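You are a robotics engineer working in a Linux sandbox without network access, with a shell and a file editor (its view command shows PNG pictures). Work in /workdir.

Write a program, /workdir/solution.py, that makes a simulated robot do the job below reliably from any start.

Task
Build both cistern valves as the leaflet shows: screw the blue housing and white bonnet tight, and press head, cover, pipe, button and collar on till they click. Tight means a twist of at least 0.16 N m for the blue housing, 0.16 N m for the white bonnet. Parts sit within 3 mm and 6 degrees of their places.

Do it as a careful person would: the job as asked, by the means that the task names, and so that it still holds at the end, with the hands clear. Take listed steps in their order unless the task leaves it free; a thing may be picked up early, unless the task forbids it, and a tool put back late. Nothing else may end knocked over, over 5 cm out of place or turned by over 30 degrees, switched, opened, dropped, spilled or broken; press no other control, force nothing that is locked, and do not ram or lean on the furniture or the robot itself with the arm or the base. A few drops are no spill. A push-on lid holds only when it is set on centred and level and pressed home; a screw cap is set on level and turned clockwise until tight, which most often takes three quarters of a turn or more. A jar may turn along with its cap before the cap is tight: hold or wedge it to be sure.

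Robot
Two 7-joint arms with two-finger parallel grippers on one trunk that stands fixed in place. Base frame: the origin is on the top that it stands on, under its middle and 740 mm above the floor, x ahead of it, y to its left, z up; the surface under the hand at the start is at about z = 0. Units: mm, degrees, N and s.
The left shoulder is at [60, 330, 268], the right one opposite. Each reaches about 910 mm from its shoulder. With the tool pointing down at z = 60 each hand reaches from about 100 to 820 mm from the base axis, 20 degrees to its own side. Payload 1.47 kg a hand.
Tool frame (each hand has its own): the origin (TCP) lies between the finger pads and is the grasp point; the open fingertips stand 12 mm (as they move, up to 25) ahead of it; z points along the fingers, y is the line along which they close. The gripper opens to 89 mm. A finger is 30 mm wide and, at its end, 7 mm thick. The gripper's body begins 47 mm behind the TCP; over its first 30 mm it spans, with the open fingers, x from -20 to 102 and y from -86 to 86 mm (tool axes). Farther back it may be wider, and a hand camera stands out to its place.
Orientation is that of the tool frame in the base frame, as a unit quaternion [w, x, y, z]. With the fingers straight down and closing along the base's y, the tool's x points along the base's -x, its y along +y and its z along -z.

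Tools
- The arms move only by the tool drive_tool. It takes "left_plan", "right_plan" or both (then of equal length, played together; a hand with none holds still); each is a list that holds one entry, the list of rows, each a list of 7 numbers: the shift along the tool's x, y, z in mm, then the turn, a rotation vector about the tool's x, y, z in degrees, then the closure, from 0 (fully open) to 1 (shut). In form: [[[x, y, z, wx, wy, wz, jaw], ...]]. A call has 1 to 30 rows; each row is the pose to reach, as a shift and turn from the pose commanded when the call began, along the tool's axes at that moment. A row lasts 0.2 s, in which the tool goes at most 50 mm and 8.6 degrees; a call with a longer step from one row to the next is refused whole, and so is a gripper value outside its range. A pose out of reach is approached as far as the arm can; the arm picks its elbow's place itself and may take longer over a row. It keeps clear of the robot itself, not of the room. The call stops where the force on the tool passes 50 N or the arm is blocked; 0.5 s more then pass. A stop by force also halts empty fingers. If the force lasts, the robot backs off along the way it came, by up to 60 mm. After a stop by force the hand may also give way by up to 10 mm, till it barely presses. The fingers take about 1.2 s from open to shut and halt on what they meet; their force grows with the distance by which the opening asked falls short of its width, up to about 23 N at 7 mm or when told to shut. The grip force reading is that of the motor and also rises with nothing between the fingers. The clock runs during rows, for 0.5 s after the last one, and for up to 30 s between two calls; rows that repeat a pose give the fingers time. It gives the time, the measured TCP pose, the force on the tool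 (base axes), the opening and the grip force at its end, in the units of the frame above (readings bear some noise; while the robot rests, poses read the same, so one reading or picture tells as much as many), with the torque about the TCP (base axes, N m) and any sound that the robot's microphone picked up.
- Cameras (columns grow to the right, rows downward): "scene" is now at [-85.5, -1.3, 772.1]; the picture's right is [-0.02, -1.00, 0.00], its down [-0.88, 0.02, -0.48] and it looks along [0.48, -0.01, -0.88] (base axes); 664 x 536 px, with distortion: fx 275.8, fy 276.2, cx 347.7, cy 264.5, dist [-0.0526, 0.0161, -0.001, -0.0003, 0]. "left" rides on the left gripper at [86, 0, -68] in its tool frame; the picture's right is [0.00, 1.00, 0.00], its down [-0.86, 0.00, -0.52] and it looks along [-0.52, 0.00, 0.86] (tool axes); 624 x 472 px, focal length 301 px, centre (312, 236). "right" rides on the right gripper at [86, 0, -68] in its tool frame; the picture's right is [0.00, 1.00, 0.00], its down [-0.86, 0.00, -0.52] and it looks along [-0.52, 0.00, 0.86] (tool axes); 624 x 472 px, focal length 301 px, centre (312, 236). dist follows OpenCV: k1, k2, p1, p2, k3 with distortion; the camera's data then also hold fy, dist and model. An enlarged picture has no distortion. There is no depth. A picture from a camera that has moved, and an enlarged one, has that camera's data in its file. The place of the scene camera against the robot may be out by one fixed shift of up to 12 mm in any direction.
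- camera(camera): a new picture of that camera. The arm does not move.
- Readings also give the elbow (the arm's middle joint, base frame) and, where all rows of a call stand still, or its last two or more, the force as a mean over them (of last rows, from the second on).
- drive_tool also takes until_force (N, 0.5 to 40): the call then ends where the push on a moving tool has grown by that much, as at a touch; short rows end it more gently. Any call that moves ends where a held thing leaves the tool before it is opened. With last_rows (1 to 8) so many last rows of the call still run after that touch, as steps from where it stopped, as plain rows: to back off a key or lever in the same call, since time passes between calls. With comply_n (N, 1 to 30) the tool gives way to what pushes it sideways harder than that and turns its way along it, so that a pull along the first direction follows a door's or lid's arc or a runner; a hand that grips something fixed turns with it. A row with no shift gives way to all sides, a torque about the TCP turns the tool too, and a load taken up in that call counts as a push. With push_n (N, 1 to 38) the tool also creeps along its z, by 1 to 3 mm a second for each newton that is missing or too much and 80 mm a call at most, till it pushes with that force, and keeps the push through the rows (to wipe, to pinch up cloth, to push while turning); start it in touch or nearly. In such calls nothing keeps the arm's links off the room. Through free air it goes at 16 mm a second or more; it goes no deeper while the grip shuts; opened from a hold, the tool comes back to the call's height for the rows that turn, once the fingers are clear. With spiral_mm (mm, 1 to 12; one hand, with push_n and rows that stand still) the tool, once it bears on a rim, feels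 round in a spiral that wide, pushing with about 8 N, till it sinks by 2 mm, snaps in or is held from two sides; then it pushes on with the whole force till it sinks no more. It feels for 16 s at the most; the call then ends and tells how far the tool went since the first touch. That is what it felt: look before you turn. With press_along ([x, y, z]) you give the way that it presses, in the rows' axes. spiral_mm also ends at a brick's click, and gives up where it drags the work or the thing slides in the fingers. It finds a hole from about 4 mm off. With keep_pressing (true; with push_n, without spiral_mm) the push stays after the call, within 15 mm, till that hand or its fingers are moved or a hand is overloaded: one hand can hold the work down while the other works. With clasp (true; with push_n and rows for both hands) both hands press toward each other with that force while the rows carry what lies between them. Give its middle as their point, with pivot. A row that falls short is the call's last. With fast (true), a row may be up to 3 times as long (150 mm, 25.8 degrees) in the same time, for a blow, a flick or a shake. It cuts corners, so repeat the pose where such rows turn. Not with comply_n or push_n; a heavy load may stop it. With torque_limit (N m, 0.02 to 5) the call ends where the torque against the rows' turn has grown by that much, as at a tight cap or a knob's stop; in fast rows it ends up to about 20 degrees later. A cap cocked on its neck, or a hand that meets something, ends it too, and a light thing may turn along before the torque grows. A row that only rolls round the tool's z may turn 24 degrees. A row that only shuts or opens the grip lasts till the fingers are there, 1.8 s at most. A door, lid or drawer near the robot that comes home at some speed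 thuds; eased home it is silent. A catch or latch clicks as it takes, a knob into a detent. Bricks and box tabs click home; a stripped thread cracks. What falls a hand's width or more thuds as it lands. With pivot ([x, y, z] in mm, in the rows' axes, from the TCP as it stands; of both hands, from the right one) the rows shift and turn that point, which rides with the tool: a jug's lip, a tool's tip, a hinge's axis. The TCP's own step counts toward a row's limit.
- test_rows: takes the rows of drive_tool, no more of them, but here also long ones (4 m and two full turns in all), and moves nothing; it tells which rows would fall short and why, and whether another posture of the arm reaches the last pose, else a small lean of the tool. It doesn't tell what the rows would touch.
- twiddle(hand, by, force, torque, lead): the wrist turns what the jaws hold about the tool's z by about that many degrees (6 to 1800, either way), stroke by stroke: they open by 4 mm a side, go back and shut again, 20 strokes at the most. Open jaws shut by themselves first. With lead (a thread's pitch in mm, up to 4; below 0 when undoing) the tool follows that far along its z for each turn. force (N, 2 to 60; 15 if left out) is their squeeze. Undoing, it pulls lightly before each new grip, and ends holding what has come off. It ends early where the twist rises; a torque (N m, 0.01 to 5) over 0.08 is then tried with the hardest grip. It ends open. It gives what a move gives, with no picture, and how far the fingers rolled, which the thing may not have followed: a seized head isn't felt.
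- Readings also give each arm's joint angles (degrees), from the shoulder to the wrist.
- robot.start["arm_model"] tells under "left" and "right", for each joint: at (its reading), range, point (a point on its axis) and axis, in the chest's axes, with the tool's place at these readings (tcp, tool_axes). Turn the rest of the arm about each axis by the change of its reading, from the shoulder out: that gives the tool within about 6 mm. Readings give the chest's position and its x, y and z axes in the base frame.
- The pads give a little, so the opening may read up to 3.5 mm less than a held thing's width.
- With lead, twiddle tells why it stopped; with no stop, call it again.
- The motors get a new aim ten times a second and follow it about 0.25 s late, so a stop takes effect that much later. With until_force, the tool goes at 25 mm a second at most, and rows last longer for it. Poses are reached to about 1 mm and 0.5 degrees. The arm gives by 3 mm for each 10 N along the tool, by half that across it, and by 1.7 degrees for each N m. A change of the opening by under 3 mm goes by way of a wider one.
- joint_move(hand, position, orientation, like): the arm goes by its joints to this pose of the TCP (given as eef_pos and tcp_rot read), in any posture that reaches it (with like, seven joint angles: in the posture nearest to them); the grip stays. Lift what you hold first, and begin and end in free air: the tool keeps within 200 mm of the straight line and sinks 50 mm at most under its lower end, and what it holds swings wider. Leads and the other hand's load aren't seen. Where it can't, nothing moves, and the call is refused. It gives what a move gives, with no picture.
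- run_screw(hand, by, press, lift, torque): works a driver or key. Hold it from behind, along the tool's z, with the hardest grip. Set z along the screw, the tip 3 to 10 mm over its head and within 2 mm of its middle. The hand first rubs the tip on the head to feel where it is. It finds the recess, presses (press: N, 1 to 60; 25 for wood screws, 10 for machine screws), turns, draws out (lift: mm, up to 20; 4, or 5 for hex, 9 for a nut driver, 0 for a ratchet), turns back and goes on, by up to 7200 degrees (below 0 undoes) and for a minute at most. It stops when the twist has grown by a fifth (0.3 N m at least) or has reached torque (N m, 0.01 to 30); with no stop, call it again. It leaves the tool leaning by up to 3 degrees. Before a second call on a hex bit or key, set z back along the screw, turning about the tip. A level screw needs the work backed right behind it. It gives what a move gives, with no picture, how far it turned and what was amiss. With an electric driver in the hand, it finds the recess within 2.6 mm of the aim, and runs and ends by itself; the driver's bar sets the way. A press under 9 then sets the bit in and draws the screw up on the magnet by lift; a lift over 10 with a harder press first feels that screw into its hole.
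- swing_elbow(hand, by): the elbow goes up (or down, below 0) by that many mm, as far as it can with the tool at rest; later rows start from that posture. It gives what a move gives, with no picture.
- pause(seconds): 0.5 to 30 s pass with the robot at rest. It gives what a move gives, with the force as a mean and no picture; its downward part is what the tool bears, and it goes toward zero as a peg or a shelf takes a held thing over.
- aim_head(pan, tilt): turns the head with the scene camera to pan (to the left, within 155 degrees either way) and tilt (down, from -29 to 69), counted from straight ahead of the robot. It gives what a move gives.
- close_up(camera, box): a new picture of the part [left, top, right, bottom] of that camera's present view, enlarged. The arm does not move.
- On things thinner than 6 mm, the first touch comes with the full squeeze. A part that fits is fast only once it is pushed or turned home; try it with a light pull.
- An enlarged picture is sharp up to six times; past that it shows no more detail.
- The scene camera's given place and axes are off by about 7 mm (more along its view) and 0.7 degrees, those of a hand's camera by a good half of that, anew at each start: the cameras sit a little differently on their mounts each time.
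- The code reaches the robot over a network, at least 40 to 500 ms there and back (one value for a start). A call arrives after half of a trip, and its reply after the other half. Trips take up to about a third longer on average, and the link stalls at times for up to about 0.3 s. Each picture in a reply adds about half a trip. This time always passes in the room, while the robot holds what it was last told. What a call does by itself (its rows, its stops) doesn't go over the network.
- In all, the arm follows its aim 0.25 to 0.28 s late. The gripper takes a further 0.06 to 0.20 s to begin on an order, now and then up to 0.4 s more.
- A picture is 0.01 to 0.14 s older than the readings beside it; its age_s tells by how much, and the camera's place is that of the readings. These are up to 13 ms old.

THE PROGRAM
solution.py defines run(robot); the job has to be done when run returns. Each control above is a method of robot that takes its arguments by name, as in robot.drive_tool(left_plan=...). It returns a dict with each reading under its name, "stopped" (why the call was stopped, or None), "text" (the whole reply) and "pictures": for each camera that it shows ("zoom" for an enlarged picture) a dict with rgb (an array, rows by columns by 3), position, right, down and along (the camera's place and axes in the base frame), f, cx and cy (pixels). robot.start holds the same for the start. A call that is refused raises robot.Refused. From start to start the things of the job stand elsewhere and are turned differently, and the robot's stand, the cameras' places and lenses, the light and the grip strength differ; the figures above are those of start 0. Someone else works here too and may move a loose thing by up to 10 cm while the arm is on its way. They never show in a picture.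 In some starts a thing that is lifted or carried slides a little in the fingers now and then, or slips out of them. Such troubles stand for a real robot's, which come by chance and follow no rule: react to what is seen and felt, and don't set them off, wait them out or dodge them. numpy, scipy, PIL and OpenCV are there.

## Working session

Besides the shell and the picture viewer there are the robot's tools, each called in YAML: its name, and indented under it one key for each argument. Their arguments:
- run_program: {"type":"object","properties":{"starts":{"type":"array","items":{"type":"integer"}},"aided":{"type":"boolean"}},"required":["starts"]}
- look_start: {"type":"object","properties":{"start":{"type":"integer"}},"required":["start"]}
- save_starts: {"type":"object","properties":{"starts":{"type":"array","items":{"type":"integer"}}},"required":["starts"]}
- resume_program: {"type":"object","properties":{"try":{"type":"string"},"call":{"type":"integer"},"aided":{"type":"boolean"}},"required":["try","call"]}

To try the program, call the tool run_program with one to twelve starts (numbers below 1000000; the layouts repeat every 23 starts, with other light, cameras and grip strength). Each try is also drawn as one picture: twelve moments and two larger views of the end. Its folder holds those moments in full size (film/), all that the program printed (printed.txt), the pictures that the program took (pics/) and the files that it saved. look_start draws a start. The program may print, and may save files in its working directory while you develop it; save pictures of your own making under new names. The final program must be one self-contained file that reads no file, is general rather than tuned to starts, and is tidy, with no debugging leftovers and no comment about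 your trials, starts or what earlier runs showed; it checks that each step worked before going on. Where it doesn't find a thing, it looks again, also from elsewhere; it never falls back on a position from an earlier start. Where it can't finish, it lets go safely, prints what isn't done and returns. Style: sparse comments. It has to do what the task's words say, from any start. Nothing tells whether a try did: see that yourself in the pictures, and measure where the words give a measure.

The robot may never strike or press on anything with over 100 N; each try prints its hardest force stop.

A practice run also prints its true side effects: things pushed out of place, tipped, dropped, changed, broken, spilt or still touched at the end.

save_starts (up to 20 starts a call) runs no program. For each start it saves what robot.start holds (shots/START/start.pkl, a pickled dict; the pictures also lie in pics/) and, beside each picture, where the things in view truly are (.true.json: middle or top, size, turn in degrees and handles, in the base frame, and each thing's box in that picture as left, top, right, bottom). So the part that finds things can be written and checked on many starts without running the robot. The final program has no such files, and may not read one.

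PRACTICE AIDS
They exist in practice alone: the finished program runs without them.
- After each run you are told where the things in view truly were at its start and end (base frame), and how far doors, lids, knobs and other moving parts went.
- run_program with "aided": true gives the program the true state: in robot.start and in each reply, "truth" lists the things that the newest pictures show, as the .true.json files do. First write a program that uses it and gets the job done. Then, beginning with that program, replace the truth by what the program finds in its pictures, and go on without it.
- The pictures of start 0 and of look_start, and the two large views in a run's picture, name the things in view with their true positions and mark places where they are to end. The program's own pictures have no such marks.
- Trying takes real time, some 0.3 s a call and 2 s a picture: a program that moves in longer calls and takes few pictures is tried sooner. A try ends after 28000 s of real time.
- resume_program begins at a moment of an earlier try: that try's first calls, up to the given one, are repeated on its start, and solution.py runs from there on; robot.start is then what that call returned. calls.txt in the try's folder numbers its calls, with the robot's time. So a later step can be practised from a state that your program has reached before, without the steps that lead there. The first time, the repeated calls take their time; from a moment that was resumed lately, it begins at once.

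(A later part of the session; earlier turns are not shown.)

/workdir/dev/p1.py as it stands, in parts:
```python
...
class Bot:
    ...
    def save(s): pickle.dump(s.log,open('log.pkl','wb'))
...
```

run_program:
  starts: [115,116,117,118,119,120,121,20,21,22]

```text
start 115: the program ran to its end; ended at 800 s after 456 calls; force stops 0; side effects: none; picture: runs/035_start115/film.png
truly, at the start (base frame, mm): black flush seal middle [287.0, 101.0, 5.0], turned -165.0 degrees; white piston middle [449.0, 224.0, 44.0], turned 44.0 degrees; yellow float middle [362.0, 196.0, 15.0], turned 129.0 degrees; orange push rod middle [420.0, -122.0, 59.0], turned -90.0 degrees; button spring middle [388.0, 100.0, 11.0], turned 39.0 degrees; teal float middle [236.0, -253.0, 23.0], turned -106.0 degrees; brass strainer middle [195.0, 62.0, 17.0], turned -61.0 degrees; red diaphragm middle [186.0, -55.0, 5.0], turned 80.0 degrees; blue housing middle [190.0, 275.0, 59.0], turned 133.0 degrees; grey valve head middle [470.0, 79.0, 15.0], turned -44.0 degrees; chrome push button middle [180.0, 152.0, 9.0], turned 107.0 degrees; button collar middle [397.0, 336.0, 21.0], turned 152.0 degrees; white bonnet middle [464.0, -300.0, 23.0], turned 153.0 degrees; green cover middle [371.0, -44.0, 9.0], turned 176.0 degrees; purple refill pipe middle [484.0, -125.0, 30.0], turned 32.0 degrees; leaflet middle [668.0, -140.0, 133.0], turned -97.0 degrees
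truly, at the end (base frame, mm): teal float middle [296.0, -95.0, 83.0], turned -16.0 degrees; blue housing middle [295.0, 10.0, 89.0], turned 52.0 degrees; grey valve head middle [295.0, 10.0, 155.0], turned -65.0 degrees; chrome push button middle [295.0, 10.0, 202.0], turned 100.0 degrees; button collar middle [295.0, 10.0, 181.0], turned 102.0 degrees; white bonnet middle [295.0, -95.0, 156.0], turned -156.0 degrees; green cover middle [295.0, -95.0, 178.0], turned -64.0 degrees; purple refill pipe middle [295.0, -150.0, 60.0], turned -38.0 degrees
Both valves are built.

start 116: the program ran to its end; ended at 786 s after 486 calls; force stops 0; side effects: none; picture: runs/035_start116/film.png
truly, at the start (base frame, mm): black flush seal middle [389.0, 238.0, 5.0], turned 178.0 degrees; white piston middle [402.0, 491.0, 44.0], turned 34.0 degrees; orange push rod middle [420.0, 128.0, 59.0], turned -90.0 degrees; button spring middle [520.0, 60.0, 11.0], turned -82.0 degrees; teal float middle [501.0, 233.0, 23.0], turned -58.0 degrees; brass strainer middle [203.0, 170.0, 17.0], turned 152.0 degrees; red diaphragm middle [104.0, -74.0, 5.0], turned -14.0 degrees; blue housing middle [410.0, 394.0, 59.0], turned 150.0 degrees; grey valve head middle [168.0, 255.0, 15.0], turned -50.0 degrees; chrome push button middle [291.0, 603.0, 9.0], turned -129.0 degrees; button collar middle [303.0, 484.0, 21.0], turned 89.0 degrees; white bonnet middle [301.0, -24.0, 23.0], turned 44.0 degrees; green cover middle [461.0, -26.0, 9.0], turned 104.0 degrees; purple refill pipe middle [318.0, -111.0, 30.0], turned 112.0 degrees; leaflet middle [675.0, 247.0, 133.0], turned -86.0 degrees
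truly, at the end (base frame, mm): teal float middle [295.0, 155.0, 83.0], turned -89.0 degrees; blue housing middle [295.0, 260.0, 89.0], turned 129.0 degrees; grey valve head middle [295.0, 260.0, 155.0], turned -79.0 degrees; chrome push button middle [295.0, 260.0, 202.0], turned 161.0 degrees; button collar middle [295.0, 260.0, 181.0], turned 40.0 degrees; white bonnet middle [295.0, 155.0, 156.0], turned 71.0 degrees; green cover middle [295.0, 155.0, 178.0], turned 104.0 degrees; purple refill pipe middle [295.0, 100.0, 60.0], turned 132.0 degrees
Setback: the yellow float is not where it was
Both valves are built.

start 117: the program ran to its end; ended at 867 s after 583 calls; force stops 0; side effects: none; picture: runs/035_start117/film.png
truly, at the start (base frame, mm): black flush seal middle [157.0, -79.0, 5.0], turned -101.0 degrees; white piston middle [308.0, 449.0, 44.0], turned 145.0 degrees; yellow float middle [203.0, 21.0, 15.0], turned 162.0 degrees; orange push rod middle [420.0, -72.0, 59.0], turned -90.0 degrees; button spring middle [475.0, 312.0, 11.0], turned 137.0 degrees; teal float middle [53.0, -144.0, 23.0], turned 26.0 degrees; brass strainer middle [237.0, -211.0, 17.0], turned 161.0 degrees; red diaphragm middle [360.0, 159.0, 5.0], turned 125.0 degrees; blue housing middle [433.0, 36.0, 59.0], turned 137.0 degrees; grey valve head middle [351.0, 297.0, 15.0], turned -81.0 degrees; chrome push button middle [594.0, 246.0, 9.0], turned -60.0 degrees; button collar middle [123.0, 192.0, 21.0], turned 129.0 degrees; white bonnet middle [465.0, -261.0, 23.0], turned -70.0 degrees; green cover middle [315.0, -165.0, 9.0], turned 108.0 degrees; purple refill pipe middle [514.0, -20.0, 30.0], turned -177.0 degrees; leaflet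 middle [654.0, -55.0, 133.0], turned -87.0 degrees
truly, at the end (base frame, mm): teal float middle [294.0, -44.0, 83.0], turned 20.0 degrees; blue housing middle [295.0, 60.0, 89.0], turned 137.0 degrees; grey valve head middle [295.0, 60.0, 155.0], turned -121.0 degrees; chrome push button middle [295.0, 60.0, 202.0], turned -130.0 degrees; button collar middle [295.0, 60.0, 181.0], turned 90.0 degrees; white bonnet middle [295.0, -45.0, 156.0], turned -23.0 degrees; green cover middle [295.0, -45.0, 178.0], turned 88.0 degrees; purple refill pipe middle [295.0, -100.0, 60.0], turned 63.0 degrees
Setback: stopped in row 17 (right hand): the held thing left the tool; the commanded pose is now the measured one
Setback: stopped in row 16 (left hand): the held thing left the tool; the commanded pose is now the measured one
Both valves are built.

start 118: the program ran to its end; ended at 877 s after 501 calls; force stops 0; side effects: none; picture: runs/035_start118/film.png
truly, at the start (base frame, mm): black flush seal middle [213.0, 555.0, 5.0], turned 55.0 degrees; white piston middle [354.0, 360.0, 44.0], turned -174.0 degrees; yellow float middle [228.0, 300.0, 15.0], turned -45.0 degrees; orange push rod middle [320.0, 28.0, 59.0], turned -90.0 degrees; button spring middle [175.0, -94.0, 11.0], turned 80.0 degrees; teal float middle [25.0, -136.0, 23.0], turned -55.0 degrees; brass strainer middle [294.0, -241.0, 17.0], turned -67.0 degrees; red diaphragm middle [372.0, 167.0, 5.0], turned 169.0 degrees; blue housing middle [8.0, 171.0, 59.0], turned 160.0 degrees; grey valve head middle [108.0, 189.0, 15.0], turned -62.0 degrees; chrome push button middle [154.0, 382.0, 9.0], turned -87.0 degrees; button collar middle [313.0, 545.0, 21.0],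 turned 109.0 degrees; white bonnet middle [397.0, 39.0, 23.0], turned 22.0 degrees; green cover middle [264.0, -146.0, 9.0], turned 168.0 degrees; purple refill pipe middle [96.0, -62.0, 30.0], turned -81.0 degrees; leaflet middle [570.0, 52.0, 133.0], turned -92.0 degrees
truly, at the end (base frame, mm): teal float middle [194.0, 55.0, 83.0], turned -145.0 degrees; blue housing middle [195.0, 160.0, 89.0], turned -130.0 degrees; grey valve head middle [195.0, 160.0, 155.0], turned 6.0 degrees; chrome push button middle [195.0, 160.0, 202.0], turned 143.0 degrees; button collar middle [195.0, 160.0, 181.0], turned 17.0 degrees; white bonnet middle [195.0, 55.0, 156.0], turned 46.0 degrees; green cover middle [195.0, 55.0, 178.0], turned -162.0 degrees; purple refill pipe middle [195.0, 0.0, 60.0], turned -131.0 degrees
Setback: the head is not where it was
Setback: the spring has shifted
Both valves are built.

start 119: the program ran to its end; ended at 727 s after 435 calls; force stops 0; side effects: none; picture: runs/035_start119/film.png
truly, at the start (base frame, mm): black flush seal middle [67.0, 122.0, 5.0], turned 53.0 degrees; white piston middle [138.0, 20.0, 44.0], turned -87.0 degrees; yellow float middle [366.0, 104.0, 15.0], turned 104.0 degrees; orange push rod middle [420.0, -72.0, 59.0], turned -90.0 degrees; button spring middle [436.0, 68.0, 11.0], turned -107.0 degrees; teal float middle [169.0, -140.0, 23.0], turned 175.0 degrees; brass strainer middle [379.0, -151.0, 17.0], turned 41.0 degrees; red diaphragm middle [448.0, 214.0, 5.0], turned 135.0 degrees; blue housing middle [362.0, 192.0, 59.0], turned 122.0 degrees; grey valve head middle [416.0, 291.0, 15.0], turned -113.0 degrees; chrome push button middle [512.0, -167.0, 9.0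], turned -45.0 degrees; button collar middle [410.0, 410.0, 21.0], turned -67.0 degrees; white bonnet middle [369.0, 11.0, 23.0], turned -157.0 degrees; green cover middle [185.0, -325.0, 9.0], turned 178.0 degrees; purple refill pipe middle [225.0, 47.0, 30.0], turned -4.0 degrees; leaflet middle [692.0, -55.0, 133.0], turned -102.0 degrees
truly, at the end (base frame, mm): teal float middle [296.0, -44.0, 83.0], turned 175.0 degrees; blue housing middle [295.0, 60.0, 89.0], turned 102.0 degrees; grey valve head middle [295.0, 60.0, 155.0], turned -154.0 degrees; chrome push button middle [295.0, 60.0, 202.0], turned -5.0 degrees; button collar middle [295.0, 60.0, 181.0], turned -127.0 degrees; white bonnet middle [295.0, -45.0, 156.0], turned 143.0 degrees; green cover middle [295.0, -45.0, 178.0], turned -72.0 degrees; purple refill pipe middle [295.0, -100.0, 60.0], turned 126.0 degrees
Both valves are built.

start 120: the program ran to its end; ended at 742 s after 415 calls; force stops 0; side effects: none; picture: runs/035_start120/film.png
truly, at the start (base frame, mm): black flush seal middle [176.0, 300.0, 5.0], turned 166.0 degrees; white piston middle [379.0, 456.0, 44.0], turned -37.0 degrees; yellow float middle [217.0, 63.0, 15.0], turned -136.0 degrees; orange push rod middle [420.0, -72.0, 59.0], turned -90.0 degrees; button spring middle [182.0, 155.0, 11.0], turned -139.0 degrees; teal float middle [460.0, -239.0, 23.0], turned -32.0 degrees; brass strainer middle [369.0, -267.0, 17.0], turned 171.0 degrees; red diaphragm middle [493.0, -59.0, 5.0], turned -108.0 degrees; blue housing middle [266.0, 383.0, 59.0], turned -132.0 degrees; grey valve head middle [255.0, 195.0, 15.0], turned -162.0 degrees; chrome push button middle [424.0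, 288.0, 9.0], turned -164.0 degrees; button collar middle [352.0, 271.0, 21.0], turned -172.0 degrees; white bonnet middle [130.0, -116.0, 23.0], turned -4.0 degrees; green cover middle [137.0, 15.0, 9.0], turned 0.0 degrees; purple refill pipe middle [358.0, 83.0, 30.0], turned 21.0 degrees; leaflet middle [685.0, 73.0, 133.0], turned -91.0 degrees
truly, at the end (base frame, mm): teal float middle [294.0, -46.0, 83.0], turned 8.0 degrees; blue housing middle [295.0, 60.0, 89.0], turned 177.0 degrees; grey valve head middle [295.0, 60.0, 155.0], turned -172.0 degrees; chrome push button middle [295.0, 59.0, 202.0], turned 106.0 degrees; button collar middle [295.0, 60.0, 181.0], turned 148.0 degrees; white bonnet middle [295.0, -45.0, 156.0], turned -15.0 degrees; green cover middle [295.0, -45.0, 178.0], turned -30.0 degrees; purple refill pipe middle [295.0, -100.0, 60.0], turned -49.0 degrees
Both valves are built.

start 121: the program ran to its end; ended at 755 s after 468 calls; force stops 0; side effects: none; picture: runs/035_start121/film.png
truly, at the start (base frame, mm): black flush seal middle [254.0, 74.0, 5.0], turned -83.0 degrees; white piston middle [345.0, 118.0, 44.0], turned 118.0 degrees; yellow float middle [215.0, 281.0, 15.0], turned -170.0 degrees; orange push rod middle [420.0, -172.0, 59.0], turned -90.0 degrees; button spring middle [169.0, -233.0, 11.0], turned -81.0 degrees; teal float middle [208.0, -70.0, 23.0], turned -87.0 degrees; brass strainer middle [382.0, -28.0, 17.0], turned -45.0 degrees; red diaphragm middle [424.0, -334.0, 5.0], turned 155.0 degrees; blue housing middle [360.0, 212.0, 59.0], turned -6.0 degrees; grey valve head middle [114.0, 174.0, 15.0], turned 56.0 degrees; chrome push button middle [563.0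, 255.0, 9.0], turned 57.0 degrees; button collar middle [201.0, 155.0, 21.0], turned 98.0 degrees; white bonnet middle [451.0, -7.0, 23.0], turned -14.0 degrees; green cover middle [296.0, -330.0, 9.0], turned 162.0 degrees; purple refill pipe middle [357.0, -127.0, 30.0], turned 118.0 degrees; leaflet middle [675.0, -112.0, 133.0], turned -84.0 degrees
truly, at the end (base frame, mm): teal float middle [295.0, -146.0, 83.0], turned -146.0 degrees; blue housing middle [295.0, -40.0, 89.0], turned -39.0 degrees; grey valve head middle [295.0, -40.0, 155.0], turned -18.0 degrees; chrome push button middle [295.0, -40.0, 202.0], turned 7.0 degrees; button collar middle [295.0, -40.0, 181.0], turned 88.0 degrees; white bonnet middle [295.0, -145.0, 156.0], turned -5.0 degrees; green cover middle [295.0, -145.0, 178.0], turned -158.0 degrees; purple refill pipe middle [295.0, -200.0, 60.0], turned 99.0 degrees
Setback: the seal is not where it was
Both valves are built.

start 20: the program ran to its end; ended at 852 s after 506 calls; force stops 0; side effects: none; picture: runs/035_start20/film.png
truly, at the start (base frame, mm): black flush seal middle [436.0, 349.0, 5.0], turned -76.0 degrees; white piston middle [204.0, 429.0, 44.0], turned -117.0 degrees; yellow float middle [174.0, 566.0, 15.0], turned 153.0 degrees; orange push rod middle [420.0, 78.0, 59.0], turned -90.0 degrees; button spring middle [354.0, -26.0, 11.0], turned 159.0 degrees; teal float middle [382.0, 203.0, 23.0], turned -63.0 degrees; brass strainer middle [400.0, 112.0, 17.0], turned -104.0 degrees; red diaphragm middle [219.0, 21.0, 5.0], turned 131.0 degrees; blue housing middle [153.0, 228.0, 59.0], turned -139.0 degrees; grey valve head middle [323.0, 387.0, 15.0], turned -72.0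 degrees; chrome push button middle [480.0, 518.0, 9.0], turned 143.0 degrees; button collar middle [383.0, 486.0, 21.0], turned 99.0 degrees; white bonnet middle [505.0, 88.0, 23.0], turned -43.0 degrees; green cover middle [401.0, -143.0, 9.0], turned -39.0 degrees; purple refill pipe middle [437.0, -77.0, 30.0], turned 159.0 degrees; leaflet middle [692.0, 178.0, 133.0], turned -101.0 degrees
truly, at the end (base frame, mm): teal float middle [296.0, 105.0, 83.0], turned -3.0 degrees; blue housing middle [295.0, 210.0, 89.0], turned 159.0 degrees; grey valve head middle [295.0, 210.0, 155.0], turned -112.0 degrees; chrome push button middle [296.0, 210.0, 202.0], turned 92.0 degrees; button collar middle [295.0, 210.0, 181.0], turned 39.0 degrees; white bonnet middle [295.0, 105.0, 156.0], turned -45.0 degrees; green cover middle [295.0, 105.0, 178.0], turned -9.0 degrees; purple refill pipe middle [295.0, 50.0, 60.0], turned -31.0 degrees
Setback: the strainer is not where it was
Both valves are built.

start 21: the program ran to its end; ended at 818 s after 497 calls; force stops 0; side effects: none; picture: runs/035_start21/film.png
truly, at the start (base frame, mm): black flush seal middle [226.0, 59.0, 5.0], turned 114.0 degrees; white piston middle [339.0, 277.0, 44.0], turned -114.0 degrees; yellow float middle [368.0, 175.0, 15.0], turned 173.0 degrees; orange push rod middle [420.0, -72.0, 59.0], turned -90.0 degrees; button spring middle [356.0, 102.0, 11.0], turned -43.0 degrees; teal float middle [405.0, -330.0, 23.0], turned -13.0 degrees; brass strainer middle [456.0, 11.0, 17.0], turned 137.0 degrees; red diaphragm middle [229.0, -133.0, 5.0], turned 155.0 degrees; blue housing middle [464.0, 218.0, 59.0], turned 158.0 degrees; grey valve head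 middle [201.0, 155.0, 15.0], turned 169.0 degrees; chrome push button middle [452.0, 375.0, 9.0], turned 145.0 degrees; button collar middle [171.0, 286.0, 21.0], turned 152.0 degrees; white bonnet middle [380.0, -227.0, 23.0], turned -121.0 degrees; green cover middle [312.0, -408.0, 9.0], turned -85.0 degrees; purple refill pipe middle [373.0, 25.0, 30.0], turned -62.0 degrees; leaflet middle [687.0, 4.0, 133.0], turned -103.0 degrees
truly, at the end (base frame, mm): teal float middle [294.0, -46.0, 83.0], turned 36.0 degrees; blue housing middle [295.0, 60.0, 89.0], turned 138.0 degrees; grey valve head middle [295.0, 60.0, 155.0], turned 139.0 degrees; chrome push button middle [295.0, 60.0, 202.0], turned 84.0 degrees; button collar middle [295.0, 60.0, 181.0], turned 62.0 degrees; white bonnet middle [295.0, -45.0, 156.0], turned -75.0 degrees; green cover middle [295.0, -45.0, 178.0], turned -15.0 degrees; purple refill pipe middle [295.0, -100.0, 60.0], turned -132.0 degrees
Setback: the bonnet is not where it was
Both valves are built.

start 22: the program ran to its end; ended at 786 s after 489 calls; force stops 0; side effects: none; picture: runs/035_start22/film.png
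truly, at the start (base frame, mm): black flush seal middle [343.0, 256.0, 5.0], turned 125.0 degrees; white piston middle [260.0, 230.0, 44.0], turned -175.0 degrees; yellow float middle [439.0, 262.0, 15.0], turned 153.0 degrees; orange push rod middle [420.0, -172.0, 59.0], turned -90.0 degrees; button spring middle [473.0, -248.0, 11.0], turned -120.0 degrees; teal float middle [468.0, 37.0, 23.0], turned 142.0 degrees; brass strainer middle [358.0, -29.0, 17.0], turned -164.0 degrees; red diaphragm middle [343.0, -350.0, 5.0], turned -22.0 degrees; blue housing middle [240.0, 53.0, 59.0], turned -31.0 degrees; grey valve head middle [312.0, 151.0, 15.0], turned -27.0 degrees; chrome push button middle [507.0, -63.0, 9.0], turned 100.0 degrees; button collar middle [84.0, 183.0, 21.0], turned -59.0 degrees; white bonnet middle [412.0, -374.0, 23.0], turned 81.0 degrees; green cover middle [216.0, -57.0, 9.0], turned 115.0 degrees; purple refill pipe middle [213.0, -255.0, 30.0], turned 100.0 degrees; leaflet middle [667.0, -26.0, 133.0], turned -84.0 degrees
truly, at the end (base frame, mm): teal float middle [296.0, -145.0, 83.0], turned 141.0 degrees; blue housing middle [295.0, -40.0, 89.0], turned -22.0 degrees; grey valve head middle [295.0, -40.0, 155.0], turned -38.0 degrees; chrome push button middle [296.0, -40.0, 202.0], turned 120.0 degrees; button collar middle [295.0, -40.0, 181.0], turned -50.0 degrees; white bonnet middle [295.0, -145.0, 156.0], turned 108.0 degrees; green cover middle [295.0, -145.0, 178.0], turned 45.0 degrees; purple refill pipe middle [295.0, -200.0, 60.0], turned 10.0 degrees
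Setback: the collar is not where it was
Setback: the hand did not reach the collar
Both valves are built.
```

```bash
cd /workdir; ls runs/035_start117 runs/035_start117/film; python3 - <<'EOF'
from PIL import Image, ImageDraw
starts=[115,116,117,118,119,120,121,20,21,22]
W,H=496,400
m=Image.new('RGB',(W*4,H*3))
for i,s in enumerate(starts):
    im=Image.open(f'/workdir/runs/035_start{s}/film.png').convert('RGB').crop((72,600,568,1000))
    ImageDraw.Draw(im).text((5,5),str(s),fill='white')
    m.paste(im,(W*(i%4),H*(i//4)))
m.save('/tmp/ends.png')
EOF
for s in 115 116 117 118 119 120 121 20 21 22; do echo -n "$s twiddles: "; grep -c twiddle runs/035_start$s/calls.txt; done; md5sum solution.py runs/035_start22/solution.py
```

```text
runs/035_start117:
calls.txt
film
film.png
pics
printed.txt
solution.py

runs/035_start117/film:
00_0s.png
01_24s.png
02_51s.png
03_108s.png
04_140s.png
05_178s.png
06_226s.png
07_286s.png
08_358s.png
09_589s.png
10_729s.png
11_867s.png
115 twiddles: 4
116 twiddles: 4
117 twiddles: 4
118 twiddles: 4
119 twiddles: 4
120 twiddles: 4
121 twiddles: 4
20 twiddles: 4
21 twiddles: 4
22 twiddles: 4
0df0934ead42c4fa865d7270d98c8e92  solution.py
0df0934ead42c4fa865d7270d98c8e92  runs/035_start22/solution.py
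```

View /tmp/ends.png

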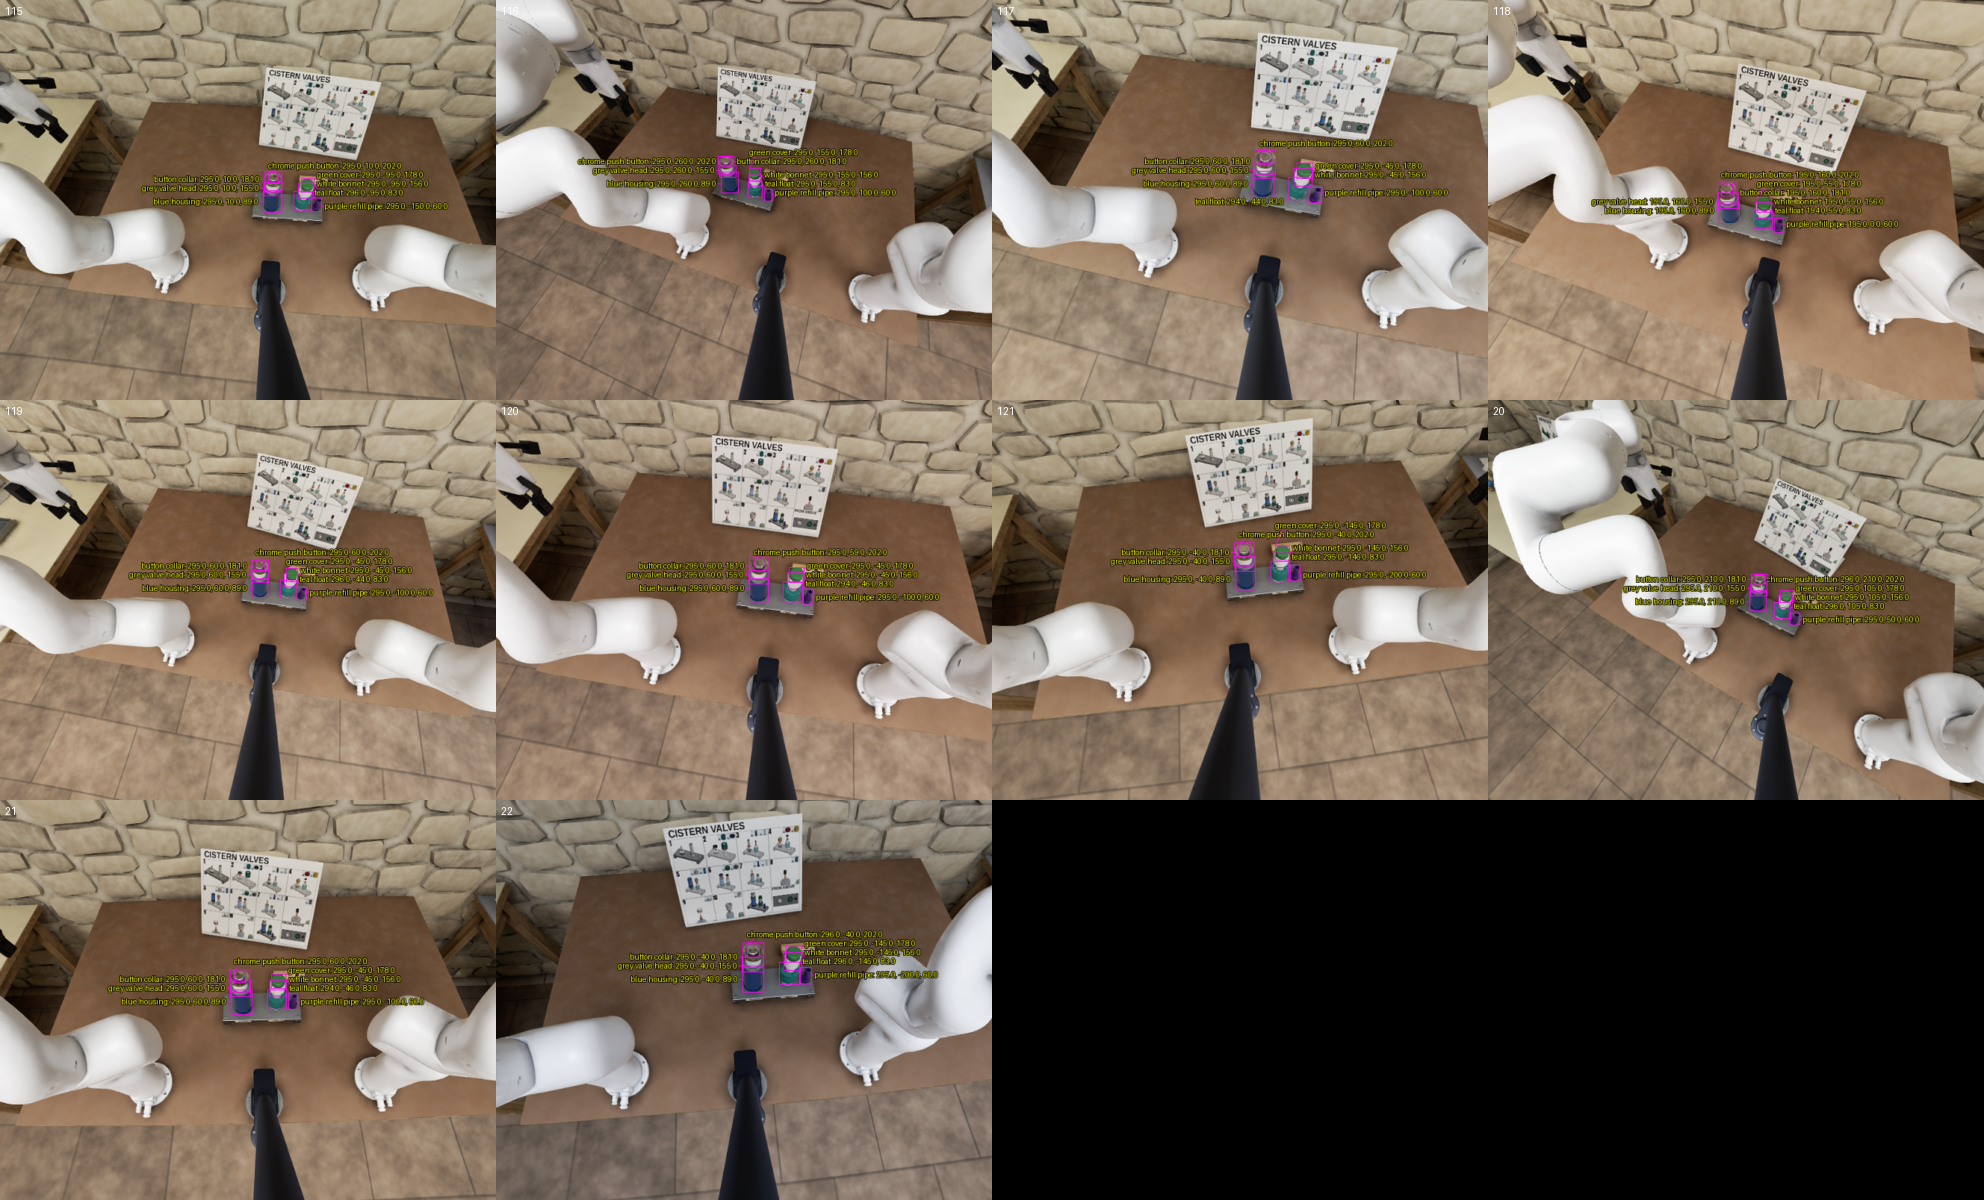

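View /workdir/runs/035_start117/film.png

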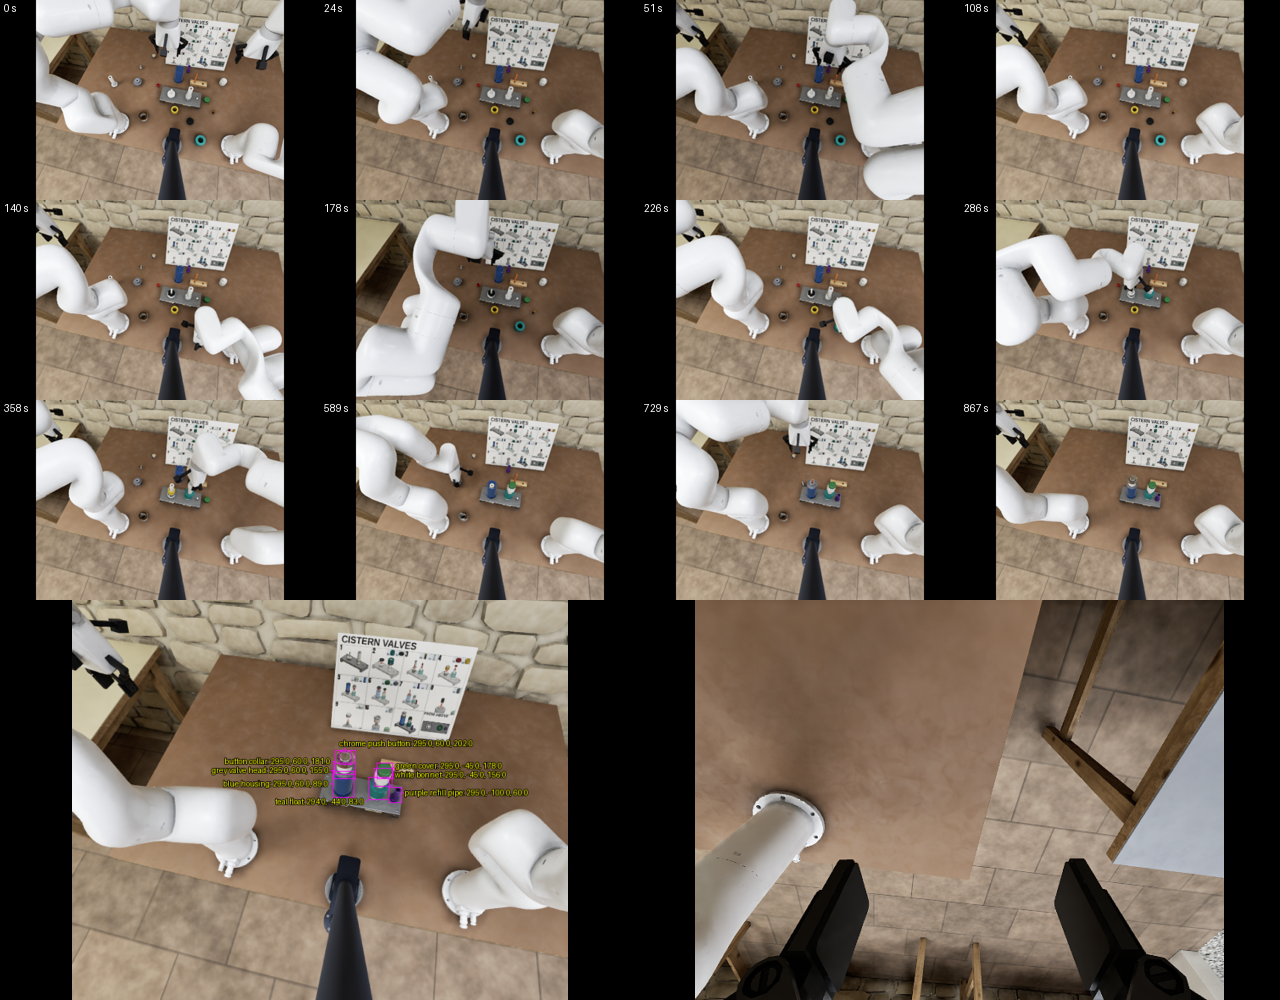

